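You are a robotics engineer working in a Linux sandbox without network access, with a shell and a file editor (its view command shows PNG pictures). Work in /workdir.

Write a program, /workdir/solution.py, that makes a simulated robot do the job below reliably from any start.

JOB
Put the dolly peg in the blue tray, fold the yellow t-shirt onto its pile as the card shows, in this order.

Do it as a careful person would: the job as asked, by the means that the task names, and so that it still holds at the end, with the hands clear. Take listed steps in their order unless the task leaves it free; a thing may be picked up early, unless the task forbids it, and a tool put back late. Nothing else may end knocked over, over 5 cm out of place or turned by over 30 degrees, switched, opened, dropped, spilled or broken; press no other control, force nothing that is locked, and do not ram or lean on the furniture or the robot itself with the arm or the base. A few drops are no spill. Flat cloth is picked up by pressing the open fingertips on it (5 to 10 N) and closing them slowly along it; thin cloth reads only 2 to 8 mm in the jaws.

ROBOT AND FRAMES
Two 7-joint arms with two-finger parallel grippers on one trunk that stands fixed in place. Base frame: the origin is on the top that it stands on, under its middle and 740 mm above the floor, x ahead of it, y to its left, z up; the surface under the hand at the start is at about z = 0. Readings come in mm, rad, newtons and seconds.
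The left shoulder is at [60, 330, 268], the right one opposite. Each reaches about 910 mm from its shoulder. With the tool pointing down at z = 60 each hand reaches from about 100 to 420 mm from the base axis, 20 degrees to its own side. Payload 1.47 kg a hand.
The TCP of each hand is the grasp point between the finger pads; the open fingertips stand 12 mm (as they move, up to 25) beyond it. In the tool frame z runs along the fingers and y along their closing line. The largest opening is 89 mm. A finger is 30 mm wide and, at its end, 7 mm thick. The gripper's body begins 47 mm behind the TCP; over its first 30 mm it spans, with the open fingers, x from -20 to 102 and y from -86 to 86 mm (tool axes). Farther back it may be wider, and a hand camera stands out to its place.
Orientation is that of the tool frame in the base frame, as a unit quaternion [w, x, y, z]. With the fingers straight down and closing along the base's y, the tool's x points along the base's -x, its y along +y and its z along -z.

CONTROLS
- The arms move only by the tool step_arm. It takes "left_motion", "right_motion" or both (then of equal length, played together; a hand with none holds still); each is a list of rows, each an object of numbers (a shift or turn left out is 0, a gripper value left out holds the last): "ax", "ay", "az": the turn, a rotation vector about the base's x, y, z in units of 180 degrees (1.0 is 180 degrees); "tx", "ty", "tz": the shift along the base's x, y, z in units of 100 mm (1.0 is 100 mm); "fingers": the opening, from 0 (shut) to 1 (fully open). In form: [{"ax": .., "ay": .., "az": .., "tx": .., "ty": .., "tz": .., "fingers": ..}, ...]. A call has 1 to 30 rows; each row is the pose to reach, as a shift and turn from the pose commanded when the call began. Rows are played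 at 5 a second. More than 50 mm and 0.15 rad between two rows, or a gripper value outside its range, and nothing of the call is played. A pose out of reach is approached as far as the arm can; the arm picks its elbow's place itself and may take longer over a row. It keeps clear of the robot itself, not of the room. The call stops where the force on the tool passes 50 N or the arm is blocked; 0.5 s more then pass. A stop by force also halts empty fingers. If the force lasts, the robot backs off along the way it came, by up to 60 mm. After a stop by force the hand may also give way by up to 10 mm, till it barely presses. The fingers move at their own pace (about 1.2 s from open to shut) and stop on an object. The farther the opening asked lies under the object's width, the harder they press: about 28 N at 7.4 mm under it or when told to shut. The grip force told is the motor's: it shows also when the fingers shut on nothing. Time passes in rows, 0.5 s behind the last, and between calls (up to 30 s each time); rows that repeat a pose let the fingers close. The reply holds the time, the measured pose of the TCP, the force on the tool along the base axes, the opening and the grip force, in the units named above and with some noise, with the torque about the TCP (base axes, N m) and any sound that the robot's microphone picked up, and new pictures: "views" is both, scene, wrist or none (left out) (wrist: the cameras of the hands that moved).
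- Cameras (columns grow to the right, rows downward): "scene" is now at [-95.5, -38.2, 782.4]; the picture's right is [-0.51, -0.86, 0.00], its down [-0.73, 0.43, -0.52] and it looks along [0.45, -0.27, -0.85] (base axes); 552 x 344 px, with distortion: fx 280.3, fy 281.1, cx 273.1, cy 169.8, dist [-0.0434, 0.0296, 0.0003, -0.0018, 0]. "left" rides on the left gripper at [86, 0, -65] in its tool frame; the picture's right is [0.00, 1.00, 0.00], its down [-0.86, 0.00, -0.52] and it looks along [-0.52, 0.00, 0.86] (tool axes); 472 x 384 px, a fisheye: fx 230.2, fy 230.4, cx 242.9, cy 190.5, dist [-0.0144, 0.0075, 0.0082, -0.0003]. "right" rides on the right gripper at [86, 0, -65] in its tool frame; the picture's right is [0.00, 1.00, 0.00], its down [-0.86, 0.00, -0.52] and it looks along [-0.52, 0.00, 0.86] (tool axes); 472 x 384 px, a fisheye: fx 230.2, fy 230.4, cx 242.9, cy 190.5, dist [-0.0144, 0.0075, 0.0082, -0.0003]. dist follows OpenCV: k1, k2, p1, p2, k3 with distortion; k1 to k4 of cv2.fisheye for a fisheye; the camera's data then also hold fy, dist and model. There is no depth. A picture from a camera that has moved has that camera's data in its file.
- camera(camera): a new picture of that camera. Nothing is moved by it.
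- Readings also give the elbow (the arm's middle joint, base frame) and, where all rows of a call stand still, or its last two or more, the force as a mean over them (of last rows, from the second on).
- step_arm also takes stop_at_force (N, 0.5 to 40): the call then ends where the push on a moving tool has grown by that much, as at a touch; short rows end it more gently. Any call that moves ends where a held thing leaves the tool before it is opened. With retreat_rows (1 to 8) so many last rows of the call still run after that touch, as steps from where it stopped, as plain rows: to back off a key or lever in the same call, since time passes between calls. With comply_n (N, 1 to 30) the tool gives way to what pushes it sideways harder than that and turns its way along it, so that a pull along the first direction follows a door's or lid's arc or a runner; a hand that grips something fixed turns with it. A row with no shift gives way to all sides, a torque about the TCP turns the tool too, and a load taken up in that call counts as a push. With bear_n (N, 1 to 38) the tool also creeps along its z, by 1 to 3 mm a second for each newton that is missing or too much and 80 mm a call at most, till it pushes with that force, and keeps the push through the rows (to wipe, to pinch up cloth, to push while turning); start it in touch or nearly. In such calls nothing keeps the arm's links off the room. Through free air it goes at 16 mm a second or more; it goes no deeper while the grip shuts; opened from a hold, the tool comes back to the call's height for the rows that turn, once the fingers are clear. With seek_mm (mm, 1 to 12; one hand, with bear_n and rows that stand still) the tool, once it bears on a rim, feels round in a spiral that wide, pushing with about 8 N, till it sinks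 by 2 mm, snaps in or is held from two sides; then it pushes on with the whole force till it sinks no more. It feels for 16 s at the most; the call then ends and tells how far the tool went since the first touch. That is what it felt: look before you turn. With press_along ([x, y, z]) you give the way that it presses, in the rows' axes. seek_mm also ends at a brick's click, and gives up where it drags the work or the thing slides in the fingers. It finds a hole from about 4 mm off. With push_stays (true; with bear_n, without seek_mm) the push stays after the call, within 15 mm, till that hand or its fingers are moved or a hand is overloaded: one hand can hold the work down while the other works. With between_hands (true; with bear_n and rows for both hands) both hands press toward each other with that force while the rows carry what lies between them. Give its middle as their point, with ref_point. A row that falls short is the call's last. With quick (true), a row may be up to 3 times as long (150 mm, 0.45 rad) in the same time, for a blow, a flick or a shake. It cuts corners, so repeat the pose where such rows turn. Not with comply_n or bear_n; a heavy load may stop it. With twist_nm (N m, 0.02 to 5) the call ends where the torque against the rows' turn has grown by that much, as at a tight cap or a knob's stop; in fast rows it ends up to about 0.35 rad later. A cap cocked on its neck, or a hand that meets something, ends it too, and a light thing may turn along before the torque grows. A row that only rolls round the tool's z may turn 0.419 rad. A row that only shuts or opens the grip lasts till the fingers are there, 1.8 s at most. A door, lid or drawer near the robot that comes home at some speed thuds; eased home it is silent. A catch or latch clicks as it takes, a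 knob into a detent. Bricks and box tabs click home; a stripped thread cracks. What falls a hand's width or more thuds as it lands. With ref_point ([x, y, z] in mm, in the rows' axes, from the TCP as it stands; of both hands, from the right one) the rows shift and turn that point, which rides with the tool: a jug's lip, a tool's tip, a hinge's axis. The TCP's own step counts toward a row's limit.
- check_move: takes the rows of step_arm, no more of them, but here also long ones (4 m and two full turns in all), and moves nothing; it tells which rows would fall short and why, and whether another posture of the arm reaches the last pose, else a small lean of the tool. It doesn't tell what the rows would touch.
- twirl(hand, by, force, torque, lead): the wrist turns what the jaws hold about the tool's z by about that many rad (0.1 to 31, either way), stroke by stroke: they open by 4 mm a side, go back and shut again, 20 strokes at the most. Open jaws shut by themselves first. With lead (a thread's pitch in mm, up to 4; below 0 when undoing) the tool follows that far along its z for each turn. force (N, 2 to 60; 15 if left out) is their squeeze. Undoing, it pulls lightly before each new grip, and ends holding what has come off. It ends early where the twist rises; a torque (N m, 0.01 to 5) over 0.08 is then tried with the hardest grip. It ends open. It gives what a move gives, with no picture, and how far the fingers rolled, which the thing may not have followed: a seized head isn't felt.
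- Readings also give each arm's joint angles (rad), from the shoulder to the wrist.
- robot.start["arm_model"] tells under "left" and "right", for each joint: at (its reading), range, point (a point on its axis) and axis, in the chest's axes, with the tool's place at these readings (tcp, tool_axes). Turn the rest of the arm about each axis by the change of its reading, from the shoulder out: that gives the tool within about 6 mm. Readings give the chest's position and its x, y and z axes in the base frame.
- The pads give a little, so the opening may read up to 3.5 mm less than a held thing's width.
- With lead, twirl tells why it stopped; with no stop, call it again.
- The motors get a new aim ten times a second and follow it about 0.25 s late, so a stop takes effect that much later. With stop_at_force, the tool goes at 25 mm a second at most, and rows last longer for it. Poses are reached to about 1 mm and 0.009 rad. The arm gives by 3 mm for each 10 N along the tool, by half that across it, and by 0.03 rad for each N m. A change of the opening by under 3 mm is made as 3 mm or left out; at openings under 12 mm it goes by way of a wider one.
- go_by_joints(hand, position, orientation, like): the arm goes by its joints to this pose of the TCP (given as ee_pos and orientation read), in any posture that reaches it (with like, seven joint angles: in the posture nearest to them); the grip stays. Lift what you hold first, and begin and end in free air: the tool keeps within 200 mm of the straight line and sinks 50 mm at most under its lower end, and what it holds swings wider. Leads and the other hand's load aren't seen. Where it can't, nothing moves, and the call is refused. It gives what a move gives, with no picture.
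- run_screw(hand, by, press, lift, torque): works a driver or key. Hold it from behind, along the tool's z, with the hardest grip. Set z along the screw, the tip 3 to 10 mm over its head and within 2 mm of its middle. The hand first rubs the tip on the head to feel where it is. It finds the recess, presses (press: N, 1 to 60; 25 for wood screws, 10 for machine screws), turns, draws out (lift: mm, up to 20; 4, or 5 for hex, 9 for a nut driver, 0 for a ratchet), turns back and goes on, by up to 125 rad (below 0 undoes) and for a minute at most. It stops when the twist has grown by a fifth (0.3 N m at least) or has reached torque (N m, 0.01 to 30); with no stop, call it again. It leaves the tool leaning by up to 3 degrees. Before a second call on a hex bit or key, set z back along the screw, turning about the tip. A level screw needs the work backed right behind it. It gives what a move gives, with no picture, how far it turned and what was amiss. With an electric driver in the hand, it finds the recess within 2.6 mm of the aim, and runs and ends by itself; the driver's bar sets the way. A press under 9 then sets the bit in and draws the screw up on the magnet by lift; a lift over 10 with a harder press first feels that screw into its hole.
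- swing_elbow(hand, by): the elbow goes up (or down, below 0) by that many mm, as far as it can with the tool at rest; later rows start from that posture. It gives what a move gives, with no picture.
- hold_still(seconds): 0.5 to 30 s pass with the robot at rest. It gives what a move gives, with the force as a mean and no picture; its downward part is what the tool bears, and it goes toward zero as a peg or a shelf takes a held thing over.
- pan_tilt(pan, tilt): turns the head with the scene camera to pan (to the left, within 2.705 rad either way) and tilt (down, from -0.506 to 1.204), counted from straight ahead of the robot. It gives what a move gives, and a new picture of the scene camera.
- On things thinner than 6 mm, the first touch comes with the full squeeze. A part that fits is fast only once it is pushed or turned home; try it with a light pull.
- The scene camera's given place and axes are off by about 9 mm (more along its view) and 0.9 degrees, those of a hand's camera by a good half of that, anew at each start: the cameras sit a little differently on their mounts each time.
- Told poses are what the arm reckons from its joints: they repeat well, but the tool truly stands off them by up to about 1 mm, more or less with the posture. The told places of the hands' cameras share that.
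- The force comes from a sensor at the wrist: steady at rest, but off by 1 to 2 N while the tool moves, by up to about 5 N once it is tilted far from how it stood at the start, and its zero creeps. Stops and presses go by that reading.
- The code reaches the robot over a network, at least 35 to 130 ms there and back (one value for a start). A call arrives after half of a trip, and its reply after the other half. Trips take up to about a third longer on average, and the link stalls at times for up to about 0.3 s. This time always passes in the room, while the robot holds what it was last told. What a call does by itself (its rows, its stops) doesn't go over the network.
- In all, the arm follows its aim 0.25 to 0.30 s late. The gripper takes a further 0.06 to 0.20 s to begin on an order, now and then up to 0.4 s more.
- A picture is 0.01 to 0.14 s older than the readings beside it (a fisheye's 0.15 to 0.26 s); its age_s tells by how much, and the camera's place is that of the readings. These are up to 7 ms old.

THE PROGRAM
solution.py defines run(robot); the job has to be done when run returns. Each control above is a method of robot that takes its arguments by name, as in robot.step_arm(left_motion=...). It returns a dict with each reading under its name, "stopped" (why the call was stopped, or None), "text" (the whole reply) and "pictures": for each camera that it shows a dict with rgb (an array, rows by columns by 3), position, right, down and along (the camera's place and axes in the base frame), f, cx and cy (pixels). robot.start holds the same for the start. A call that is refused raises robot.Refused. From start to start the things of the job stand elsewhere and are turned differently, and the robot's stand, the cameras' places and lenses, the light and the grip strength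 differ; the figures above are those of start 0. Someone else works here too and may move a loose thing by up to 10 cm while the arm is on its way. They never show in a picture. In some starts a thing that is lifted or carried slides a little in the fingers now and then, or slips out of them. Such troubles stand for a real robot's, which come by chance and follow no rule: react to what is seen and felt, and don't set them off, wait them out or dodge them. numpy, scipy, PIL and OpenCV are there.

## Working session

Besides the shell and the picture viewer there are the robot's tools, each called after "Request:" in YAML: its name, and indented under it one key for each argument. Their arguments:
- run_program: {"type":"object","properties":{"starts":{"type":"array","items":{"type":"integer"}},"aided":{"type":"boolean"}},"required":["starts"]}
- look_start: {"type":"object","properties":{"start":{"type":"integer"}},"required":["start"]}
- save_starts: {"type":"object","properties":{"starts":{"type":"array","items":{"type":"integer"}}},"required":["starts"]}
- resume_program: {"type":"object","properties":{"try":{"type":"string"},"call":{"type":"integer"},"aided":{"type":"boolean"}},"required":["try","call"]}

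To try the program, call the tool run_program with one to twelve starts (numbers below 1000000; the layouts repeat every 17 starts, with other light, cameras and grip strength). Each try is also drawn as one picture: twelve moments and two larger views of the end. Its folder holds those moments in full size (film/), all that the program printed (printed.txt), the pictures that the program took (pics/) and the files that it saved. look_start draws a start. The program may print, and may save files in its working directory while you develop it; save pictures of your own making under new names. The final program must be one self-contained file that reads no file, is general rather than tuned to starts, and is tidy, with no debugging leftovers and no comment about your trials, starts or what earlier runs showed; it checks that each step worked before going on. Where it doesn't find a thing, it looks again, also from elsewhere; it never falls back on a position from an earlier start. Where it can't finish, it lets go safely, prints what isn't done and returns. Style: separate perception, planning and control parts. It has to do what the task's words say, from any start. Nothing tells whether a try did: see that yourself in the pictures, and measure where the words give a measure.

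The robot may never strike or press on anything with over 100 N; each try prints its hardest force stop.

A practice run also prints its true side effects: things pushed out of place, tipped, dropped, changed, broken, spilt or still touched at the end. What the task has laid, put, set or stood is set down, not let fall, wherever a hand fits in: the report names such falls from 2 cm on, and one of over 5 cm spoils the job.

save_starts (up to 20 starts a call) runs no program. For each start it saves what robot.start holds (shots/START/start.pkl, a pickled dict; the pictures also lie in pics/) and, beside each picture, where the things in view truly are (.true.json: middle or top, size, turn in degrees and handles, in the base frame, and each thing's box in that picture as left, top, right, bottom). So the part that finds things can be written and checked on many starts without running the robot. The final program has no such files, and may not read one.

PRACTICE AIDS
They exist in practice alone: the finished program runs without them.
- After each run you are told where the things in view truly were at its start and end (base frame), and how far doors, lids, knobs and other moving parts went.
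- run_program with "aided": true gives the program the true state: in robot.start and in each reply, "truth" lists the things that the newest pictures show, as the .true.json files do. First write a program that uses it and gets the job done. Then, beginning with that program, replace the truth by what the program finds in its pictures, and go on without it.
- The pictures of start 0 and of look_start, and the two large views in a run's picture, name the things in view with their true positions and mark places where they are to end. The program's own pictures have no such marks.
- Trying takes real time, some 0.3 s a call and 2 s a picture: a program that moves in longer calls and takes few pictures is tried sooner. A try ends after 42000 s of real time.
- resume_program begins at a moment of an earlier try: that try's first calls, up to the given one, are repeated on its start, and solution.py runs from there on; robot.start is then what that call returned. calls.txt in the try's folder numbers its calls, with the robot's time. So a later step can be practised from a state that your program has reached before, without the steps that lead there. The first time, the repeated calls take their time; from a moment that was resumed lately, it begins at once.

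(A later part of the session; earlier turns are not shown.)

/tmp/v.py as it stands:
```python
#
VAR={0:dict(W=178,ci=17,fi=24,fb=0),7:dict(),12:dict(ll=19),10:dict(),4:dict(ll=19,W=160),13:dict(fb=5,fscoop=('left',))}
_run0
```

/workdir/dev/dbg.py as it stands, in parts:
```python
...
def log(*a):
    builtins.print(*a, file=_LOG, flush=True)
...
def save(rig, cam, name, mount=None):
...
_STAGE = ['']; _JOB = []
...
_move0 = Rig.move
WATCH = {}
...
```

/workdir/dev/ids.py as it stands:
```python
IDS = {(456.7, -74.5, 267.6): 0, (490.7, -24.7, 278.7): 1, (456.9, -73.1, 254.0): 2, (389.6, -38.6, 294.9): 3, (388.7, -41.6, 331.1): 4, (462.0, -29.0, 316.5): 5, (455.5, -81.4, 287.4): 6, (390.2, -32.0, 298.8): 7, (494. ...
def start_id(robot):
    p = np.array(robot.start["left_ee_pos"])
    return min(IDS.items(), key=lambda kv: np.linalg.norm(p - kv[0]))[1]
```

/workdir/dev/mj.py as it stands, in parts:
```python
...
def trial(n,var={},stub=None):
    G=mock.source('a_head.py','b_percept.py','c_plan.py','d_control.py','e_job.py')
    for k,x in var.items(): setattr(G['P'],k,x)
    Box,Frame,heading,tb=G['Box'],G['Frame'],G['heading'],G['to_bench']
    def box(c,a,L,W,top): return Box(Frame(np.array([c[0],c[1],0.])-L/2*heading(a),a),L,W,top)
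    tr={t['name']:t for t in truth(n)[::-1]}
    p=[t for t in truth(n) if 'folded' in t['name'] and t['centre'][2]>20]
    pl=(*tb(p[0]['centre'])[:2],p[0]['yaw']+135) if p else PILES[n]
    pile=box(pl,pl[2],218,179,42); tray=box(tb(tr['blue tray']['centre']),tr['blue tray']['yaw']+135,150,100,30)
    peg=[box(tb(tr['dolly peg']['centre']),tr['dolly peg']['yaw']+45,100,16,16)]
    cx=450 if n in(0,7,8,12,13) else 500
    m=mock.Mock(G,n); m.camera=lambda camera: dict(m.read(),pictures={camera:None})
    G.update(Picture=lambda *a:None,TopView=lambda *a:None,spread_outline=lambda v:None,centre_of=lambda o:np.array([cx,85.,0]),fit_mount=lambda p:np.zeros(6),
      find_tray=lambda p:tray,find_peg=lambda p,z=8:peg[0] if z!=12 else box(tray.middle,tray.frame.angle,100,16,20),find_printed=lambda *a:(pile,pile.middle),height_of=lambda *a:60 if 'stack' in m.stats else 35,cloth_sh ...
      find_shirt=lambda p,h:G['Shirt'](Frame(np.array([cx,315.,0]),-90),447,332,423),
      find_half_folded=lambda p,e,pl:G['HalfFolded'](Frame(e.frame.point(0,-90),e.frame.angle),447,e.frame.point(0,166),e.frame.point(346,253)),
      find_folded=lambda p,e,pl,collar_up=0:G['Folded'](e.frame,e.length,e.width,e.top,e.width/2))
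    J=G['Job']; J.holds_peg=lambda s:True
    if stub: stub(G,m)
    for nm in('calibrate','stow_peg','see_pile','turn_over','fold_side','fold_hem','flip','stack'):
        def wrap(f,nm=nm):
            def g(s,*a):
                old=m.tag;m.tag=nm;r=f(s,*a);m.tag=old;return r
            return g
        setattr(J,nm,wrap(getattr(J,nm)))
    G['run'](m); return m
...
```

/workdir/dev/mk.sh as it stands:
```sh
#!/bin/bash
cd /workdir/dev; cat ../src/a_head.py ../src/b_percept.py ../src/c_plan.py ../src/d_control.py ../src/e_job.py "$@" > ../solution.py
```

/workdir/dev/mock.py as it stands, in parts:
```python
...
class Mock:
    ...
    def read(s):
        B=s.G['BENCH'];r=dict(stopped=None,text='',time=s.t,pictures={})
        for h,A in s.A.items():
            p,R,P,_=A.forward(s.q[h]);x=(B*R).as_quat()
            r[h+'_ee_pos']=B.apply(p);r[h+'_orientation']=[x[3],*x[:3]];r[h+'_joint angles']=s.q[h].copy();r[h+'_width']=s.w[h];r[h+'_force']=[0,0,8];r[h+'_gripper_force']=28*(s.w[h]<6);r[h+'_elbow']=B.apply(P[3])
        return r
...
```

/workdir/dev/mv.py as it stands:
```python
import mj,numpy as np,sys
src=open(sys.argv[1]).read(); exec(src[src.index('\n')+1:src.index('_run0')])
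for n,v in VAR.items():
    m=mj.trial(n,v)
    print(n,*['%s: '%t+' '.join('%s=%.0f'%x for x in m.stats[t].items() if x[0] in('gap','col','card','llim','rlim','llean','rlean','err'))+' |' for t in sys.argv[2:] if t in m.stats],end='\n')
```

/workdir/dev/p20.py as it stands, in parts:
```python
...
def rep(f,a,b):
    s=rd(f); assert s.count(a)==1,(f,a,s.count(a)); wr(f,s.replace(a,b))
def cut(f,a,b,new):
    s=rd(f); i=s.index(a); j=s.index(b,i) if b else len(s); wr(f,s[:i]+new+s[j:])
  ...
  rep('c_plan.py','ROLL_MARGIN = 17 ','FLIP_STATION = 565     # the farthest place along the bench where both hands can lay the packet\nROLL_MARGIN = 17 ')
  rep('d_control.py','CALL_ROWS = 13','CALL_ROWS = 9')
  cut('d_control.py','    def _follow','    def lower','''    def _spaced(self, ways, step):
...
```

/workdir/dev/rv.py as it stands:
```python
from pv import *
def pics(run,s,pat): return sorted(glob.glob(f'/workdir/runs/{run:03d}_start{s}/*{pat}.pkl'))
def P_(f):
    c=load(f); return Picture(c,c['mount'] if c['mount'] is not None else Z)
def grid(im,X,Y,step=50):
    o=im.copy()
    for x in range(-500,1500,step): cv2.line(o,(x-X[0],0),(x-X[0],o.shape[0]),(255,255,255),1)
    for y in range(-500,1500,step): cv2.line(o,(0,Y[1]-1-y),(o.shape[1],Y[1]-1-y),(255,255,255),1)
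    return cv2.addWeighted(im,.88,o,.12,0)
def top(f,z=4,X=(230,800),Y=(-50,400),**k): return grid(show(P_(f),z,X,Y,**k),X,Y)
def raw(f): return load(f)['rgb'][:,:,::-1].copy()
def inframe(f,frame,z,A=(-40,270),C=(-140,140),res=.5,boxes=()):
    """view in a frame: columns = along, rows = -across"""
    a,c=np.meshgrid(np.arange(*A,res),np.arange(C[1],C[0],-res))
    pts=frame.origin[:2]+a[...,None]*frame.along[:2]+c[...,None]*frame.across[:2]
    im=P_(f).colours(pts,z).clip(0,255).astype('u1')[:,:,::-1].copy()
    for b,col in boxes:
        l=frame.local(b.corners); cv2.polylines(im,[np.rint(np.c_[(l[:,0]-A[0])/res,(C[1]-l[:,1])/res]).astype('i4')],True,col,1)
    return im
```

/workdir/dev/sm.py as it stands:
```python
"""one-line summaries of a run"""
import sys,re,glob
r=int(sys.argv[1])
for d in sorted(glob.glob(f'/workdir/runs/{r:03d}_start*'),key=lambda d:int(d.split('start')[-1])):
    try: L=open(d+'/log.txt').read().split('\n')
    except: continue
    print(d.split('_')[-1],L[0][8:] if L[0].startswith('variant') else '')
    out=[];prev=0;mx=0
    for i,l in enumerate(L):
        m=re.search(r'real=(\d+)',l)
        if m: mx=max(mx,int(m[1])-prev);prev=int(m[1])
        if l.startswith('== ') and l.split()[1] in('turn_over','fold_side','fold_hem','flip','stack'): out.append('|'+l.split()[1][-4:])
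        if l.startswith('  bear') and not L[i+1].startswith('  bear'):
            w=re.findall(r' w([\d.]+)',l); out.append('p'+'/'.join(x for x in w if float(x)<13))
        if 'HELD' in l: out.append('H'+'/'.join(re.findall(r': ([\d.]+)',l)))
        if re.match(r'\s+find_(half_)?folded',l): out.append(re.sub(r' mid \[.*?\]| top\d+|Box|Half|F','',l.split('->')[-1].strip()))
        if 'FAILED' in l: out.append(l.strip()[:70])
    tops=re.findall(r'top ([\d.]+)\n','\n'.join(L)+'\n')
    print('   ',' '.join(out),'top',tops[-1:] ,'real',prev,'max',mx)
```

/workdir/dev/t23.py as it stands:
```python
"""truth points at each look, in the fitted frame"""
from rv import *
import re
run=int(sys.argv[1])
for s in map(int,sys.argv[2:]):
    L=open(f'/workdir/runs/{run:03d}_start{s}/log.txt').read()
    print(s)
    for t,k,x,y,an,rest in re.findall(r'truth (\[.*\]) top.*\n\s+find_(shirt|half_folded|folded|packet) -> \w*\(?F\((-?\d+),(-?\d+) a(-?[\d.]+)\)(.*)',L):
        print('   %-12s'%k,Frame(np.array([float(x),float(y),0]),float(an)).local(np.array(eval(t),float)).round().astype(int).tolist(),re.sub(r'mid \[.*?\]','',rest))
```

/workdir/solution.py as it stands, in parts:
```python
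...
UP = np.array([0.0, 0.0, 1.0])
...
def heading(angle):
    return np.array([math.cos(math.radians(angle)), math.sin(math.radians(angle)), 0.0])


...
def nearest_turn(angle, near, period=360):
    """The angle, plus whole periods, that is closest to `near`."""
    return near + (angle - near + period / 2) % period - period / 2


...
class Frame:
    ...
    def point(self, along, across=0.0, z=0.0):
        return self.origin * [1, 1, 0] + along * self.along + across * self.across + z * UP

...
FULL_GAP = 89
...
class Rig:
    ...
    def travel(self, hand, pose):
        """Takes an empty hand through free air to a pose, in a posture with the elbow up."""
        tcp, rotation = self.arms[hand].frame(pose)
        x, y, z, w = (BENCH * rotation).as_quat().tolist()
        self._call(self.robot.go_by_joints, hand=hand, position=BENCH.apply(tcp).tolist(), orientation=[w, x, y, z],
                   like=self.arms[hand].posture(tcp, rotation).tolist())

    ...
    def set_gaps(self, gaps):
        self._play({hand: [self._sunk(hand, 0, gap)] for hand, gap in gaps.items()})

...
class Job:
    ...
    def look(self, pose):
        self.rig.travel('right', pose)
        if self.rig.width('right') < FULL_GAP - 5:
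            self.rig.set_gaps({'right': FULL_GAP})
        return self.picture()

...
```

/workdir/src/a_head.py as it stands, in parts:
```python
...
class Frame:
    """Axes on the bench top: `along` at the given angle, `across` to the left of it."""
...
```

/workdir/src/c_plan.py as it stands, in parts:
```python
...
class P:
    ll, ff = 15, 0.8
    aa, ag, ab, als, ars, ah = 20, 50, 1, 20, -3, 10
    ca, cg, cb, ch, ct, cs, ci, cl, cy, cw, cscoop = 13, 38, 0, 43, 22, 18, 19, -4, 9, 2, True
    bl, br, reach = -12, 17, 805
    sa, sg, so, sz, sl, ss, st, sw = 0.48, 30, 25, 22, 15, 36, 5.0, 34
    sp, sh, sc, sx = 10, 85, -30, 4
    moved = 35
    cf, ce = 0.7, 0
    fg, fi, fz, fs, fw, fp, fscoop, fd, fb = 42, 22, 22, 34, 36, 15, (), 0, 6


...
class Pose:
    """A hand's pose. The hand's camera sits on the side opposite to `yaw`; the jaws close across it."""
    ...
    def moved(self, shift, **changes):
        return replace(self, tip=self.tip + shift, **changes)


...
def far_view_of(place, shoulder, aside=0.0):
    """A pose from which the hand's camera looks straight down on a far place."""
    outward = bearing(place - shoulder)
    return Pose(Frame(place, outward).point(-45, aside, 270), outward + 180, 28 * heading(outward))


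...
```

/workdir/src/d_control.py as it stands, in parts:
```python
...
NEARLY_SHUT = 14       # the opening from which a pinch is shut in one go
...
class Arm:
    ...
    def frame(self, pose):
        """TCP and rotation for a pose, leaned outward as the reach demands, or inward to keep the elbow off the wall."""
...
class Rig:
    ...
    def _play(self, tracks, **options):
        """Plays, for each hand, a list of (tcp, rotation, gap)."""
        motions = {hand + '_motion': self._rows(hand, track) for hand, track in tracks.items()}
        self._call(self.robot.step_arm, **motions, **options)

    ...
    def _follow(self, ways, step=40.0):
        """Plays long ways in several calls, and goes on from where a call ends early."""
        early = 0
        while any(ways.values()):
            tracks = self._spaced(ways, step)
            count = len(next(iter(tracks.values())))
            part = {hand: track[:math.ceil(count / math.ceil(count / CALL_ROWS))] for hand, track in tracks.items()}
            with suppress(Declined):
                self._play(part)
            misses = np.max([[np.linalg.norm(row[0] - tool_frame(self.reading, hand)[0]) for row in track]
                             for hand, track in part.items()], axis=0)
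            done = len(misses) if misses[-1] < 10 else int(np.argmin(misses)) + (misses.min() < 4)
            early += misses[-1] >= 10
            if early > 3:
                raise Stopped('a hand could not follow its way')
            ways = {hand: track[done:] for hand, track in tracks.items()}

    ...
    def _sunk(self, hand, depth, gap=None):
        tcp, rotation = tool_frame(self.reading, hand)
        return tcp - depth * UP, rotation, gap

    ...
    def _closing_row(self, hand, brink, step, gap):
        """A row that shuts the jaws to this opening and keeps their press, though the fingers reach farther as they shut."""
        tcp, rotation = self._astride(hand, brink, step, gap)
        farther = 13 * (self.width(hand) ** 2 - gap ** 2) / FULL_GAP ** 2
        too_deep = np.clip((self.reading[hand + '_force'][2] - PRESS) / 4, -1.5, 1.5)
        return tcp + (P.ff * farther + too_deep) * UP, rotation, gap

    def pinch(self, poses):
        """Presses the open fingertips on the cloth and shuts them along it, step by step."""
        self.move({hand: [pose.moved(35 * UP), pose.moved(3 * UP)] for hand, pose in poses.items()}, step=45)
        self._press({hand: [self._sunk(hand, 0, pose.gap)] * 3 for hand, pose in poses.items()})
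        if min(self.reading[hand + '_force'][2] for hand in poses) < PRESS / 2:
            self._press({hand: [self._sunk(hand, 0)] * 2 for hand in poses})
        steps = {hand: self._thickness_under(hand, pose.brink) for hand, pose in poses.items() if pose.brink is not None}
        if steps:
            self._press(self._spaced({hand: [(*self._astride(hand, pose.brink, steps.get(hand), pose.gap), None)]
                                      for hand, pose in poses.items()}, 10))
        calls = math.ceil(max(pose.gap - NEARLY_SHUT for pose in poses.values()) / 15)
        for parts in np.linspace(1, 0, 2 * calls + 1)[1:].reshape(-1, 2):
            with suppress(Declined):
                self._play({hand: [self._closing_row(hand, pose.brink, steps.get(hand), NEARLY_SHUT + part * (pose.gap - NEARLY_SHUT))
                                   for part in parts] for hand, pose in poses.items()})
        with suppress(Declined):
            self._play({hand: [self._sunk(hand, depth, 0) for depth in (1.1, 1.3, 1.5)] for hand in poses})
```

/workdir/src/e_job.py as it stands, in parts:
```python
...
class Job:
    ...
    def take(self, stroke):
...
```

```bash
cd /workdir/dev; export PYTHONPATH=.:$PYTHONPATH; python - <<'E'
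s=open('/workdir/dev/mj.py').read()
s=s.replace("find_folded=lambda p,e,pl,collar_up=0:G['Folded'](e.frame,e.length,e.width,e.top,e.width/2))","find_folded=lambda p,e,pl,collar_up=0:(lambda w:G['Folded'](Frame(e.frame.origin,e.frame.angle+(2 if e.length>300 else 0)),min(e.length,438),w,e.top,w/2))(var.get('W',167)+(0 if e.length>300 else 10)))")
open('/workdir/dev/mj.py','w').write(s)
from p20 import *
rep('c_plan.py',"= 42, 22, 22, 34, 36, 15, (), 0, 6","= 45, 22, 22, 34, 36, 15, (), 0, 4.5")
E
python mv.py /tmp/v.py fold_hem flip
```

```text
0 fold_hem: gap=44 col=134 card=100 llim=89 llean=-28 rlim=19 rlean=-22 err=-0 | flip: gap=57 col=137 card=139 llim=32 llean=-24 rlim=19 rlean=-15 err=-0 |
7 fold_hem: gap=40 col=141 card=106 llim=89 llean=-27 rlim=19 rlean=-22 err=-0 | flip: gap=48 col=118 card=88 llim=27 llean=-21 rlim=1 rlean=-15 err=-0 |
12 fold_hem: gap=53 col=141 card=106 llim=89 llean=-31 rlim=19 rlean=-22 err=-0 | flip: gap=56 col=117 card=88 llim=28 llean=-24 rlim=1 rlean=-15 err=-0 |
10 fold_hem: gap=48 col=147 card=114 llim=89 llean=-28 rlim=21 rlean=-22 err=-0 | flip: gap=53 col=148 card=142 llim=33 llean=-25 rlim=1 rlean=-15 err=-0 |
4 fold_hem: gap=49 col=145 card=110 llim=89 llean=-31 rlim=19 rlean=-22 err=-0 | flip: gap=51 col=143 card=141 llim=31 llean=-24 rlim=1 rlean=-15 err=-0 |
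13 fold_hem: gap=40 col=141 card=106 llim=89 llean=-27 rlim=19 rlean=-22 err=-0 | flip: gap=48 col=139 card=142 llim=34 llean=-25 rlim=0 rlean=-15 err=-4 |
```

```bash
cd /workdir/dev; export PYTHONPATH=.:$PYTHONPATH; python - <<'E'
from p20 import *
rep('c_plan.py',"(), 0, 4.5","(), 0, 4")
rep('c_plan.py',"ll, ff = 15, 0.8","ll, ff = 16, 0.8")
E
cat > e14.py <<'E'
WATCH.update(stack=['right', 'left'], flip=['right', 'left'])
Fb, Fc = dict(fscoop=('left',)), dict(fb=0, fg=50)
G1, G2, G3 = dict(sg=25, so=21, sw=30), dict(so=24, sz=18, sw=44), dict(sg=36, so=29, sz=20, sw=48)
VAR = {0: dict(), 1: dict(Fb), 2: dict(G1, bl=-20), 4: dict(G2), 6: dict(Fc), 7: dict(G3), 8: dict(Fb, **G1), 9: dict(Fc, **G1),
       10: dict(Fb, bl=-20, **G2), 13: dict(bl=-20), 14: dict(G3), 16: dict(Fc, bl=-20, **G2)}
_run0 = run
_stack0 = Job.stack
def _stack1(self, *a):
    self.rig.travel('left', Pose((340, 420, 110), 325, 40 * heading(-35), FULL_GAP)); self.rig.set_gaps({'left': FULL_GAP})
    return _stack0(self, *a)
Job.stack = _stack1
def _pat(job, along, across, depth, slide):
    rig, fr = job.rig, job.pile.frame
    pose = Pose(fr.point(along, across, job.pile.top + depth), nearest_turn(fr.angle + 90, 0) + 270, gap=14)
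    rig.travel('right', pose.moved(90 * UP)); rig.set_gaps({'right': 14})
    _move0(rig, {'right': [pose.moved(45 * UP), pose.moved(22 * UP), pose.moved(slide * fr.across * 0.5 + 8 * UP), pose.moved(slide * fr.across)]})
    _move0(rig, {'right': [pose.moved(slide * fr.across + h * UP) for h in (15, 45, 85)]})
    save(rig, 'left', 'stack_left', job.mount)
    job.look(far_view_of(job.pile.middle, job.shoulders['right']))
def run(robot):
    n = start_id(robot); v = VAR.get(n, {}); log('variant', n, v)
    for k, x in v.items(): setattr(P, k, x)
    try:
        _run0(robot)
        if _STAGE[0] == 'see_stacked':
            _STAGE[0] = 'post'; log('== post')
            if n in (0, 2, 4, 7, 8, 9, 10, 14): _pat(_JOB[0], 105, 58, 14, 10 * (n % 2 == 0))
            else: _pat(_JOB[0], 125, -45, 15, -12)
    except Exception: log(traceback.format_exc()); raise
E
python mv.py e14.py flip stack | cut -c1-220; ./mk.sh dbg.py ids.py e14.py; python -c "import ast;ast.parse(open('/workdir/solution.py').read())"; grep -n "P\.\(force\|se\|smax\|parts\|depth\|six\|rl\)\b" ../solution.py
```

```text
0 flip: gap=51 col=139 card=142 llim=33 llean=-25 rlim=3 rlean=-15 err=-0 | stack: gap=330 col=338 card=62 llim=112 llean=-0 rlim=90 rlean=-20 err=-0 |
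1 flip: gap=57 col=153 card=141 llim=30 llean=-25 rlim=3 rlean=-15 err=-0 | stack: gap=331 col=337 card=59 llim=112 llean=-0 rlim=90 rlean=-23 err=-0 |
2 flip: gap=55 col=118 card=88 llim=27 llean=-22 rlim=3 rlean=-15 err=-0 | stack: gap=367 col=338 card=59 llim=112 llean=-0 rlim=91 rlean=-20 err=-0 |
4 flip: gap=51 col=140 card=139 llim=30 llean=-22 rlim=3 rlean=-15 err=-0 | stack: gap=331 col=338 card=71 llim=112 llean=-0 rlim=89 rlean=-38 err=-0 |
6 flip: gap=55 col=120 card=89 llim=27 llean=-22 rlim=18 rlean=-15 err=-0 | stack: gap=366 col=338 card=67 llim=112 llean=-0 rlim=90 rlean=-35 err=-0 |
7 flip: gap=51 col=118 card=88 llim=28 llean=-22 rlim=3 rlean=-15 err=-0 | stack: gap=366 col=338 card=80 llim=112 llean=-0 rlim=90 rlean=-28 err=-0 |
8 flip: gap=53 col=117 card=88 llim=28 llean=-25 rlim=3 rlean=-15 err=-0 | stack: gap=367 col=337 card=66 llim=112 llean=-0 rlim=90 rlean=-20 err=-0 |
9 flip: gap=55 col=145 card=141 llim=31 llean=-23 rlim=19 rlean=-15 err=-0 | stack: gap=331 col=338 card=52 llim=112 llean=-0 rlim=89 rlean=-25 err=-0 |
10 flip: gap=55 col=148 card=142 llim=34 llean=-26 rlim=3 rlean=-15 err=-0 | stack: gap=330 col=338 card=45 llim=112 llean=-0 rlim=89 rlean=-30 err=-0 |
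13 flip: gap=51 col=139 card=142 llim=34 llean=-26 rlim=3 rlean=-15 err=-0 | stack: gap=330 col=338 card=59 llim=112 llean=-0 rlim=90 rlean=-20 err=-0 |
14 flip: gap=53 col=142 card=139 llim=30 llean=-22 rlim=3 rlean=-15 err=-0 | stack: gap=331 col=338 card=55 llim=112 llean=-0 rlim=88 rlean=-39 err=-0 |
16 flip: gap=53 col=143 card=139 llim=30 llean=-22 rlim=19 rlean=-15 err=-0 | stack: gap=331 col=338 card=58 llim=112 llean=-0 rlim=83 rlean=-47 err=-0 |
```

```bash
cd /workdir/dev; cat > e14q.py <<'E'
def _perform(self, stroke):
    self.take(stroke); raise SystemExit
Job.perform = _perform
_run0 = run
def run(robot):
    try: _run0(robot)
    except SystemExit: pass
E
./mk.sh dbg.py e14q.py
```

```text
(no output)
```

Request:
run_program:
  starts: [0,16]
  aided: true

```text
start 0: the program ran to its end; ended at 88 s after 67 calls; force stops 0; side effects: kid tee is still touched; picture: runs/024_start0/film.png
truly, at the start (base frame, mm): dolly peg middle [642.0, -356.0, 8.0], turned -111.0 degrees; dolly tray top [206.0, 18.0, 4.0], turned 109.0 degrees; yellow t-shirt middle [377.0, -259.0, 2.0], its own corners (two of the hem, then the upper outer ends) [[659.0, -213.0, 2.0], [424.0, 22.0, 2.0], [118.0, -162.0, 3.0], [475.0, -519.0, 3.0]], the middle of its top edge [234.0, -402.0, 2.0], 100% lying open; folding card middle [363.0, -704.0, 133.0], turned 128.0 degrees; blue tray middle [206.0, 18.0, 15.0], turned 109.0 degrees; folded yellow t-shirt middle [725.0, -537.0, 31.0], turned 108.0 degrees; folded yellow t-shirt middle [733.0, -542.0, 10.0], turned 106.0 degrees
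truly, at the end (base frame, mm): dolly peg middle [204.0, 15.0, 12.0], turned -161.0 degrees; dolly tray top [206.0, 18.0, 4.0], turned 109.0 degrees; yellow t-shirt middle [384.0, -258.0, 6.0], its own corners (two of the hem, then the upper outer ends) [[652.0, -196.0, 10.0], [432.0, 17.0, 2.0], [129.0, -172.0, 2.0], [463.0, -494.0, 2.0]], the middle of its top edge [249.0, -411.0, 2.0], 97% lying open; folding card middle [363.0, -704.0, 133.0], turned 128.0 degrees; folded yellow t-shirt middle [725.0, -537.0, 31.0], turned 108.0 degrees; folded yellow t-shirt middle [733.0, -542.0, 10.0], turned 106.0 degrees; blue tray middle [206.0, 18.0, 15.0], turned 109.0 degrees

start 16: the program ran to its end; ended at 86 s after 68 calls; force stops 0; side effects: kid tee is still touched; picture: runs/024_start16/film.png
truly, at the start (base frame, mm): dolly peg middle [600.0, -433.0, 8.0], turned 178.0 degrees; dolly tray top [200.0, -55.0, 4.0], turned 128.0 degrees; yellow t-shirt middle [413.0, -294.0, 2.0], its own corners (two of the hem, then the upper outer ends) [[694.0, -248.0, 2.0], [459.0, -13.0, 2.0], [153.0, -197.0, 3.0], [510.0, -554.0, 3.0]], the middle of its top edge [269.0, -438.0, 2.0], 100% lying open; folding card middle [378.0, -759.0, 133.0], turned 135.0 degrees; blue tray middle [200.0, -55.0, 15.0], turned 128.0 degrees
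truly, at the end (base frame, mm): dolly peg middle [197.0, -60.0, 12.0], turned -142.0 degrees; dolly tray top [200.0, -55.0, 4.0], turned 128.0 degrees; yellow t-shirt middle [422.0, -296.0, 7.0], its own corners (two of the hem, then the upper outer ends) [[685.0, -231.0, 22.0], [469.0, -22.0, 2.0], [169.0, -209.0, 4.0], [496.0, -530.0, 3.0]], the middle of its top edge [287.0, -448.0, 2.0], 95% lying open; folding card middle [378.0, -759.0, 133.0], turned 135.0 degrees; folded yellow t-shirt middle [804.0, -559.0, 31.0], turned 132.0 degrees; folded yellow t-shirt middle [806.0, -559.0, 10.0], turned 130.0 degrees
```

```bash
cd /workdir/runs; for s in 0 16; do awk '/^== turn_over/,/HELD turn/' 024_start$s/log.txt | grep -v torque | sed 's/q7=[-0-9.]* eY[-0-9]*//g' | cut -c1-160; done
```

```text
== turn_over F(452,318 a-90.1) {'length': 449, 'width': 333, 'shoulder': 424}
    plan_workspace -> F(300,176 a-15.0)
  jump #57 t=73.8 real=162 l [200 480 250] F[0 0 0] w88.8  | r [541 -87 121] F[0 0 0] w88.4 
  jump #58 t=76.8 real=167 l [563 298 117] F[-1  0  0] w88.8  | r [541 -88 121] F[ 0  0 -1] w88.4 
    pic 15_turn_over #60
      truth [[617, 315, 2], [284, 315, 2], [198, -31, 3], [703, -31, 3], [450, -119, 2]] top 8.0
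    cloth_shift -> 1.909999966621399
  step #61 t=79.5 real=177 l [564 298  10] F[0 0 0] w50.0  | r [540 -88   9] F[0 0 0] w29.6 
  bear #62 t=80.8 real=195 l [565 299   4] F[-1  1  4] w50.0  | r [541 -88   5] F[-3 -1 12] w30.0 
  step #63 t=82.2 real=213 l [565 296   5] F[-2 -1  5] w38.0  | r [542 -87   6] F[ 0 -1  7] w24.8 
  step #64 t=84.3 real=237 l [565 296   6] F[-2 -1  5] w26.0  | r [542 -87   6] F[1 0 8] w19.2 
  step #65 t=85.9 real=258 l [566 295   6] F[-2 -2  6] w14.0  | r [542 -87   6] F[1 2 6] w14.0 
  step #66 t=87.1 real=275 l [566 295   6] F[-2 -2  7] w4.4  | r [542 -87   5] F[1 0 8] w5.2 
  step #67 t=88.1 real=292 l [561 300  24] F[-2 -2  0] w4.0  | r [537 -89  26] F[2 2 0] w4.4 
    HELD turn_over {'left': 4.0, 'right': 4.4}
== turn_over F(500,316 a-90.0) {'length': 447, 'width': 331, 'shoulder': 423}
    plan_workspace -> F(312,176 a-15.0)
  jump #56 t=71.2 real=160 l [200 480 250] F[0 0 0] w88.8  | r [590 -89 117] F[0 0 0] w88.8 
  jump #57 t=73.3 real=163 l [612 296 118] F[ 1 -1  0] w88.8  | r [591 -88 117] F[0 0 0] w88.8 
    pic 15_turn_over #59
      truth [[666, 315, 2], [334, 315, 2], [247, -31, 3], [752, -31, 3], [500, -120, 2]] top 8.0
    cloth_shift -> 0.0
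  step #60 t=76.1 real=172 l [613 296  11] F[ 1 -1 -1] w50.0  | r [589 -89   9] F[0 0 0] w29.6 
  bear #61 t=77.3 real=186 l [614 296   6] F[ 0 -1  3] w50.0  | r [591 -88   5] F[-3  0 13] w30.0 
  bear #62 t=78.3 real=200 l [614 296   5] F[-1  0  6] w50.4  | r [590 -88   5] F[-2  0  8] w29.6 
  step #63 t=79.7 real=218 l [615 294   7] F[-1 -2  7] w37.2  | r [591 -88   5] F[0 0 6] w24.4 
  step #64 t=81.1 real=234 l [615 293   8] F[-1 -3  6] w25.2  | r [591 -88   5] F[0 0 6] w19.2 
  step #65 t=83.5 real=263 l [615 294   8] F[-1 -2  8] w12.4  | r [591 -87   5] F[1 1 6] w13.6 
  step #66 t=84.7 real=278 l [616 292   8] F[-2 -4  8] w4.0  | r [591 -86   5] F[1 1 8] w3.6 
  step #67 t=85.6 real=290 l [609 297  22] F[-2 -3 -1] w4.0  | r [588 -90  26] F[2 2 0] w3.6 
  step #68 t=86.4 real=302 l [613 296  33] F[-2 -3  0] w4.0  | r [589 -89  30] F[2 2 0] w3.6 
    HELD turn_over {'left': 4.0, 'right': 3.6}
```

```bash
cd /workdir/dev; export PYTHONPATH=.:$PYTHONPATH; python - <<'E'
from p20 import *
cut('d_control.py','        calls = math.ceil(max(pose.gap - NEARLY_SHUT',"        with suppress(Declined):\n            self._play({hand: [self._sunk(hand, depth, 0)",'''        calls = math.ceil(max(pose.gap - NEARLY_SHUT for pose in poses.values()) / 9.5)
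        for part in np.linspace(1, 0, calls + 1)[1:]:
            with suppress(Declined):
                self._play({hand: [self._closing_row(hand, pose.brink, steps.get(hand), NEARLY_SHUT + part * (pose.gap - NEARLY_SHUT))]
                            for hand, pose in poses.items()})
''')
E
python mv.py e14.py fold_hem stack | cut -c1-220 | head -3; ./mk.sh dbg.py ids.py e14.py
```

```text
0 fold_hem: gap=43 col=141 card=106 llim=90 llean=-29 rlim=19 rlean=-22 err=-0 | stack: gap=330 col=338 card=62 llim=112 llean=-0 rlim=90 rlean=-20 err=-0 |
1 fold_hem: gap=53 col=152 card=119 llim=89 llean=-28 rlim=21 rlean=-22 err=-0 | stack: gap=331 col=337 card=59 llim=112 llean=-0 rlim=90 rlean=-23 err=-0 |
2 fold_hem: gap=51 col=145 card=112 llim=90 llean=-28 rlim=20 rlean=-22 err=-0 | stack: gap=367 col=338 card=59 llim=112 llean=-0 rlim=91 rlean=-20 err=-0 |
```

Request:
run_program:
  starts: [0,1,2,4,14,16]
  aided: true

```text
start 0: the program ran to its end; ended at 300 s after 238 calls; force stops 0; side effects: none; picture: runs/025_start0/film.png
truly, at the start (base frame, mm): dolly peg middle [642.0, -356.0, 8.0], turned -111.0 degrees; dolly tray top [206.0, 18.0, 4.0], turned 109.0 degrees; yellow t-shirt middle [377.0, -259.0, 2.0], its own corners (two of the hem, then the upper outer ends) [[659.0, -213.0, 2.0], [424.0, 22.0, 2.0], [118.0, -162.0, 3.0], [475.0, -519.0, 3.0]], the middle of its top edge [234.0, -402.0, 2.0], 100% lying open; folding card middle [363.0, -704.0, 133.0], turned 128.0 degrees; blue tray middle [206.0, 18.0, 15.0], turned 109.0 degrees; folded yellow t-shirt middle [725.0, -537.0, 31.0], turned 108.0 degrees; folded yellow t-shirt middle [733.0, -542.0, 10.0], turned 106.0 degrees
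truly, at the end (base frame, mm): dolly peg middle [205.0, 16.0, 12.0], turned -162.0 degrees; dolly tray top [206.0, 18.0, 4.0], turned 109.0 degrees; yellow t-shirt middle [746.0, -540.0, 54.0], its own corners (two of the hem, then the upper outer ends) [[662.0, -616.0, 43.0], [645.0, -521.0, 46.0], [728.0, -623.0, 52.0], [697.0, -476.0, 65.0]], the middle of its top edge [628.0, -552.0, 43.0], 26% lying open; folded yellow t-shirt middle [725.0, -537.0, 31.0], turned 108.0 degrees; folded yellow t-shirt middle [733.0, -542.0, 10.0], turned 106.0 degrees; blue tray middle [206.0, 18.0, 15.0], turned 109.0 degrees; folding card middle [363.0, -704.0, 133.0], turned 128.0 degrees

start 1: the program ran to its end; ended at 303 s after 230 calls; force stops 0; side effects: none; picture: runs/025_start1/film.png
truly, at the start (base frame, mm): dolly peg middle [668.0, -346.0, 8.0], turned 178.0 degrees; dolly tray top [348.0, -30.0, 4.0], turned 130.0 degrees; yellow t-shirt middle [413.0, -294.0, 2.0], its own corners (two of the hem, then the upper outer ends) [[694.0, -248.0, 2.0], [459.0, -13.0, 2.0], [153.0, -197.0, 3.0], [510.0, -554.0, 3.0]], the middle of its top edge [269.0, -438.0, 2.0], 100% lying open; blue tray middle [348.0, -30.0, 15.0], turned 130.0 degrees; folding card middle [314.0, -692.0, 133.0], turned 138.0 degrees
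truly, at the end (base frame, mm): dolly peg middle [350.0, -28.0, 12.0], turned -139.0 degrees; dolly tray top [348.0, -30.0, 4.0], turned 130.0 degrees; yellow t-shirt middle [742.0, -580.0, 54.0], its own corners (two of the hem, then the upper outer ends) [[655.0, -647.0, 43.0], [617.0, -575.0, 51.0], [760.0, -640.0, 50.0], [688.0, -539.0, 64.0]], the middle of its top edge [646.0, -643.0, 44.0], 27% lying open; blue tray middle [348.0, -30.0, 15.0], turned 130.0 degrees; folded yellow t-shirt middle [725.0, -583.0, 31.0], turned 122.0 degrees; folded yellow t-shirt middle [727.0, -583.0, 10.0], turned 119.0 degrees; folding card middle [314.0, -692.0, 133.0], turned 138.0 degrees

start 2: the program ran to its end; ended at 388 s after 315 calls; force stops 0; side effects: none; picture: runs/025_start2/film.png
truly, at the start (base frame, mm): dolly peg middle [711.0, -318.0, 8.0], turned -131.0 degrees; dolly tray top [211.0, -72.0, 4.0], turned 130.0 degrees; yellow t-shirt middle [413.0, -294.0, 2.0], its own corners (two of the hem, then the upper outer ends) [[694.0, -248.0, 2.0], [459.0, -13.0, 2.0], [153.0, -197.0, 3.0], [510.0, -554.0, 3.0]], the middle of its top edge [269.0, -438.0, 2.0], 100% lying open; folding card middle [452.0, -780.0, 133.0], turned 129.0 degrees; blue tray middle [211.0, -72.0, 15.0], turned 130.0 degrees; folded yellow t-shirt middle [687.0, -603.0, 31.0], turned 130.0 degrees; folded yellow t-shirt middle [687.0, -601.0, 10.0], turned 127.0 degrees
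truly, at the end (base frame, mm): dolly peg middle [213.0, -72.0, 12.0], turned -140.0 degrees; dolly tray top [211.0, -72.0, 4.0], turned 130.0 degrees; yellow t-shirt middle [537.0, -284.0, 13.0], its own corners (two of the hem, then the upper outer ends) [[530.0, -460.0, 3.0], [412.0, -247.0, 7.0], [502.0, -315.0, 6.0], [466.0, -350.0, 4.0]], the middle of its top edge [413.0, -262.0, 10.0], 34% lying open; folded yellow t-shirt middle [687.0, -603.0, 31.0], turned 130.0 degrees; folded yellow t-shirt middle [687.0, -601.0, 10.0], turned 127.0 degrees
Not done: folding the yellow t-shirt onto its pile (the shirt is not folded to the size it should have).

start 4: the program ran to its end; ended at 291 s after 230 calls; force stops 0; side effects: none; picture: runs/025_start4/film.png
truly, at the start (base frame, mm): dolly peg middle [665.0, -393.0, 8.0], turned -126.0 degrees; dolly tray top [212.0, -28.0, 4.0], turned 141.0 degrees; yellow t-shirt middle [413.0, -294.0, 2.0], its own corners (two of the hem, then the upper outer ends) [[694.0, -248.0, 2.0], [459.0, -13.0, 2.0], [153.0, -197.0, 3.0], [510.0, -554.0, 3.0]], the middle of its top edge [269.0, -438.0, 2.0], 100% lying open; folding card middle [465.0, -758.0, 133.0], turned 134.0 degrees; blue tray middle [212.0, -28.0, 15.0], turned 141.0 degrees
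truly, at the end (base frame, mm): dolly peg middle [210.0, -31.0, 12.0], turned -129.0 degrees; dolly tray top [212.0, -28.0, 4.0], turned 141.0 degrees; yellow t-shirt middle [814.0, -507.0, 54.0], its own corners (two of the hem, then the upper outer ends) [[762.0, -592.0, 43.0], [713.0, -539.0, 46.0], [834.0, -563.0, 50.0], [736.0, -484.0, 63.0]], the middle of its top edge [729.0, -581.0, 43.0], 26% lying open; folded yellow t-shirt middle [797.0, -512.0, 31.0], turned 135.0 degrees; folded yellow t-shirt middle [800.0, -513.0, 10.0], turned 133.0 degrees; blue tray middle [212.0, -28.0, 15.0], turned 141.0 degrees; folding card middle [465.0, -758.0, 133.0], turned 134.0 degrees

start 14: the program ran to its end; ended at 295 s after 239 calls; force stops 0; side effects: none; picture: runs/025_start14/film.png
truly, at the start (base frame, mm): dolly peg middle [615.0, -438.0, 8.0], turned -159.0 degrees; dolly tray top [222.0, -54.0, 4.0], turned 123.0 degrees; yellow t-shirt middle [413.0, -294.0, 2.0], its own corners (two of the hem, then the upper outer ends) [[694.0, -248.0, 2.0], [459.0, -13.0, 2.0], [153.0, -197.0, 3.0], [510.0, -554.0, 3.0]], the middle of its top edge [269.0, -438.0, 2.0], 100% lying open; blue tray middle [222.0, -54.0, 15.0], turned 123.0 degrees; folding card middle [450.0, -814.0, 133.0], turned 138.0 degrees
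truly, at the end (base frame, mm): dolly peg middle [220.0, -56.0, 12.0], turned -148.0 degrees; dolly tray top [222.0, -54.0, 4.0], turned 123.0 degrees; yellow t-shirt middle [808.0, -578.0, 53.0], its own corners (two of the hem, then the upper outer ends) [[732.0, -687.0, 48.0], [680.0, -583.0, 54.0], [830.0, -644.0, 50.0], [748.0, -532.0, 57.0]], the middle of its top edge [708.0, -618.0, 49.0], 26% lying open; folded yellow t-shirt middle [783.0, -580.0, 31.0], turned 125.0 degrees; folded yellow t-shirt middle [783.0, -578.0, 10.0], turned 122.0 degrees; blue tray middle [222.0, -54.0, 15.0], turned 123.0 degrees; folding card middle [450.0, -814.0, 133.0], turned 138.0 degrees

start 16: the program ran to its end; ended at 291 s after 229 calls; force stops 0; side effects: none; picture: runs/025_start16/film.png
truly, at the start (base frame, mm): dolly peg middle [600.0, -433.0, 8.0], turned 178.0 degrees; dolly tray top [200.0, -55.0, 4.0], turned 128.0 degrees; yellow t-shirt middle [413.0, -294.0, 2.0], its own corners (two of the hem, then the upper outer ends) [[694.0, -248.0, 2.0], [459.0, -13.0, 2.0], [153.0, -197.0, 3.0], [510.0, -554.0, 3.0]], the middle of its top edge [269.0, -438.0, 2.0], 100% lying open; folding card middle [378.0, -759.0, 133.0], turned 135.0 degrees; blue tray middle [200.0, -55.0, 15.0], turned 128.0 degrees
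truly, at the end (base frame, mm): dolly peg middle [198.0, -59.0, 12.0], turned -142.0 degrees; dolly tray top [200.0, -55.0, 4.0], turned 128.0 degrees; yellow t-shirt middle [791.0, -525.0, 47.0], its own corners (two of the hem, then the upper outer ends) [[663.0, -545.0, 26.0], [679.0, -416.0, 7.0], [855.0, -626.0, 43.0], [730.0, -547.0, 51.0]], the middle of its top edge [721.0, -633.0, 43.0], 35% lying open; folded yellow t-shirt middle [804.0, -559.0, 31.0], turned 132.0 degrees; folded yellow t-shirt middle [806.0, -559.0, 10.0], turned 130.0 degrees; blue tray middle [200.0, -55.0, 15.0], turned 128.0 degrees
Not done: folding the yellow t-shirt onto its pile (it lies on the pile, but with a corner 109 mm off).
```

```bash
cd /workdir/dev; export PYTHONPATH=.:$PYTHONPATH; python sm.py 25 | cut -c1-400; python t23.py 25 0 1 2 4 14 16; python fin.py 25 0 1 2 4 14 16
```

```text
start0 0 {}
    |over p p H4.4/4.0 ((269,81 a-15.2) corner [ -4. 247.] tip [328. 343.]) |side p p2.4 H3.2/2.4 ((290,174 a-14.8) L443 W154) flank 79 |_hem p p H4.0/3.6 ((391,145 a-16.5) L224 W167) flank 83 |flip p p H7.6/7.6 ((618,322 a249.8) L228 W170) flank 87 |tack p p H6.8 top ['80.0'] real 6450 max 275
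start1 1 {'fscoop': ('left',)}
    |over p p H4.0/4.4 ((330,76 a-14.9) corner [ -6. 235.] tip [311. 330.]) |side p H2.4/2.8 ((352,160 a-12.9) L438 W166) flank 85 |_hem p p H5.2/4.4 ((386,136 a-9.3) L222 W180) flank 87 |flip p p p H7.6/8.4 ((603,322 a254.9) L224 W177) flank 88 |tack p p H6.4 top ['78.0'] real 6314 max 240
start2 2 {'sg': 25, 'so': 21, 'sw': 30, 'bl': -20}
    |over p H4.0/3.3 ((300,69 a-13.7) corner [ -3. 239.] tip [321. 335.]) |side p H2.6/2.0 ((316,149 a-11.1) L443 W161) flank 83 |_hem p p p4.0 p4.0 H5.0/4.0 ((392,143 a-10.4) L214 W188) flank 95 |flip p p H7.3/7.3 find_folded AILED NotSeen('the shirt shows the wrong side') find_folded FAILED NotSeen('the shirt shows the wrong side') find_folded AILED NotSeen('the shirt shows the wrong side') find
start4 4 {'so': 24, 'sz': 18, 'sw': 44}
    |over p p H4.0/4.5 ((272,72 a-14.1) corner [ -6. 238.] tip [322. 344.]) |side p H2.4/2.4 ((288,159 a-11.8) L445 W164) flank 84 |_hem p p H3.2/3.5 ((392,131 a-9.9) L226 W175) flank 88 |flip p p H7.7/7.2 ((605,325 a252.8) L219 W173) flank 88 |tack p p H6.4 top ['82.0'] real 6077 max 223
start14 14 {'sg': 36, 'so': 29, 'sz': 20, 'sw': 48}
    |over p p H5.2/4.0 ((280,78 a-15.2) corner [ -6. 244.] tip [321. 332.]) |side p H2.8/2.8 ((299,164 a-13.0) L442 W164) flank 84 |_hem p p p p H6.0/4.8 ((397,140 a-15.3) L224 W178) flank 90 |flip p p H7.6/7.2 ((604,325 a253.2) L216 W180) flank 91 |tack p p H7.2 top ['79.0'] real 6573 max 423
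start16 16 {'fb': 0, 'fg': 50, 'bl': -20, 'so': 24, 'sz': 18, 'sw': 44}
    |over p p H4.4/3.2 ((272,76 a-15.1) corner [ -3. 243.] tip [326. 346.]) |side p H2.4/2.4 ((292,155 a-12.2) L444 W157) flank 81 |_hem p p H5.2/4.0 ((384,132 a-11.9) L219 W176) flank 88 |flip p H8.0/7.6 ((607,326 a253.5) L228 W171) flank 89 |tack p p H5.2 top ['78.0'] real 6182 max 250
0
   shirt        [[2, 165], [4, -168], [350, -253], [348, 252], [437, 0]]  {'length': 448, 'width': 333, 'shoulder': 424}
   half_folded  [[2, 67], [-3, 245], [338, 336], [335, 158], [429, 89]]  corner [ -4. 247.] tip [328. 343.])
   folded       [[1, -11], [7, -18], [334, -78], [335, 67], [428, 8]]   L443 W154 top6) flank 79
   folded       [[205, -9], [208, 8], [113, -76], [120, 72], [210, 8]]   L224 W167 top14) flank 83
   folded       [[205, 51], [194, -26], [135, 79], [138, -74], [223, -20]]   L228 W170 top14) flank 87
1
   shirt        [[1, 168], [-1, -164], [345, -253], [347, 252], [435, 0]]  {'length': 446, 'width': 332, 'shoulder': 422}
   half_folded  [[9, 76], [-5, 234], [322, 325], [336, 164], [429, 92]]  corner [ -6. 235.] tip [311. 330.])
   folded       [[9, -7], [-2, 19], [325, -44], [337, 72], [427, 1]]   L438 W166 top6) flank 85
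   folded       [[216, 2], [224, 41], [100, -48], [116, 69], [199, -9]]   L222 W180 top14) flank 87
   folded       [[209, 16], [202, -58], [110, 53], [125, -63], [209, 0]]   L224 W177 top14) flank 88
2
   shirt        [[1, 166], [1, -166], [347, -254], [347, 251], [436, -1]]  {'length': 446, 'width': 331, 'shoulder': 422}
   half_folded  [[5, 76], [-5, 236], [331, 327], [343, 159], [429, 89]]  corner [ -3. 239.] tip [321. 335.])
   folded       [[7, -12], [2, 4], [333, -59], [345, 68], [431, 3]]   L443 W161 top6) flank 83
   folded       [[218, -33], [176, 11], [101, -53], [96, 84], [187, 24]]   L214 W188 top14) flank 95
   folded       [[123, -107], [55, -114], [146, -12], [13, -6], [66, -91]]   L188 W218 top14) flank 85
   folded       [[196, -55], [217, 57], [123, -46], [132, -53], [193, 51]]   L214 W210 top14) flank 109
4
   shirt        [[1, 167], [1, -165], [347, -252], [347, 253], [436, 1]]  {'length': 447, 'width': 332, 'shoulder': 423}
   half_folded  [[6, 76], [-5, 237], [333, 337], [339, 166], [428, 91]]  corner [ -6. 238.] tip [322. 344.])
   folded       [[10, -8], [4, 10], [333, -58], [343, 73], [432, 1]]   L445 W164 top6) flank 84
   folded       [[210, -7], [224, 26], [108, -58], [115, 78], [204, 3]]   L226 W175 top14) flank 88
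   folded       [[190, 26], [193, -31], [123, 59], [148, -69], [215, -10]]   L219 W173 top14) flank 88
14
   shirt        [[1, 166], [1, -166], [347, -253], [347, 252], [436, 0]]  {'length': 449, 'width': 332, 'shoulder': 424}
   half_folded  [[5, 62], [-5, 244], [334, 324], [331, 161], [425, 92]]  corner [ -6. 244.] tip [321. 332.])
   folded       [[6, -22], [4, 2], [330, -60], [336, 73], [429, 4]]   L442 W164 top6) flank 84
   folded       [[225, -28], [182, 29], [107, -60], [99, 81], [193, 13]]   L224 W178 top14) flank 90
   folded       [[216, 47], [205, -46], [109, 63], [130, -71], [201, -21]]   L216 W180 top14) flank 91
16
   shirt        [[2, 164], [2, -168], [348, -255], [348, 250], [437, -2]]  {'length': 449, 'width': 333, 'shoulder': 424}
   half_folded  [[6, 67], [-2, 235], [336, 339], [343, 159], [429, 96]]  corner [ -3. 243.] tip [326. 346.])
   folded       [[8, -16], [2, -2], [329, -87], [343, 73], [429, 12]]   L444 W157 top6) flank 81
   folded       [[207, -17], [213, 17], [110, -81], [120, 81], [207, 21]]   L219 W176 top14) flank 88
   folded       [[194, 42], [187, -25], [128, 83], [158, -66], [220, -22]]   L228 W171 top14) flank 89
0 46_stack_right pile moved [ 0.5 -0. ] 0 pts [[197, 55], [186, -40], [138, 65], [123, -69], [208, -20]] top 94.0 mid [96.  6.]
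0 51_see_stacked pile moved [ 0.5 -0. ] 0 pts [[199, 55], [186, -40], [138, 82], [123, -68], [211, -18]] top 79.0 mid [95.  9.]
0 53_post pile moved [ 0.5 -0. ] 0 pts [[199, 56], [186, -40], [138, 83], [122, -67], [211, -16]] top 80.0 mid [95.  9.]
1 46_stack_right pile moved [-0.5  0. ] 0 pts [[207, 16], [202, -63], [114, 64], [123, -54], [214, 11]] top 101.0 mid [99.  5.]
1 51_see_stacked pile moved [-0.5  0. ] 0 pts [[208, 17], [202, -63], [115, 67], [123, -54], [213, 12]] top 80.0 mid [98.  8.]
1 53_post pile moved [-0.5  0. ] 0 pts [[208, 17], [202, -64], [115, 67], [123, -57], [213, 9]] top 78.0 mid [98.  6.]
4 46_stack_right pile moved [-0.5  0. ] 0 pts [[196, 29], [193, -40], [124, 59], [138, -67], [211, -11]] top 97.0 mid [100.   4.]
4 51_see_stacked pile moved [-0.5  0. ] 0 pts [[196, 32], [193, -40], [125, 62], [138, -64], [211, -1]] top 81.0 mid [99.  8.]
4 53_post pile moved [-0.5  0. ] 0 pts [[196, 32], [193, -40], [124, 62], [138, -63], [211, 1]] top 82.0 mid [99.  8.]
14 46_stack_right pile moved [-0.5 -0. ] 0 pts [[218, 53], [201, -57], [117, 66], [116, -60], [197, -15]] top 109.0 mid [94.  8.]
14 51_see_stacked pile moved [-0.5 -0. ] 0 pts [[218, 58], [201, -57], [113, 79], [116, -59], [198, -12]] top 79.0 mid [93. 13.]
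14 53_post pile moved [-0.5 -0. ] 0 pts [[218, 58], [201, -57], [113, 79], [116, -59], [198, -12]] top 79.0 mid [93. 13.]
16 46_stack_right pile moved [-0.5  0. ] 0 pts [[210, -103], [112, -191], [126, 69], [158, -55], [225, -6]] top 84.0 mid [103. -34.]
16 51_see_stacked pile moved [-0.5  0. ] 0 pts [[210, -103], [112, -190], [121, 87], [158, -55], [224, 0]] top 82.0 mid [101. -31.]
16 53_post pile moved [-0.5  0. ] 0 pts [[210, -105], [112, -190], [121, 84], [161, -58], [226, -1]] top 78.0 mid [101. -34.]
```

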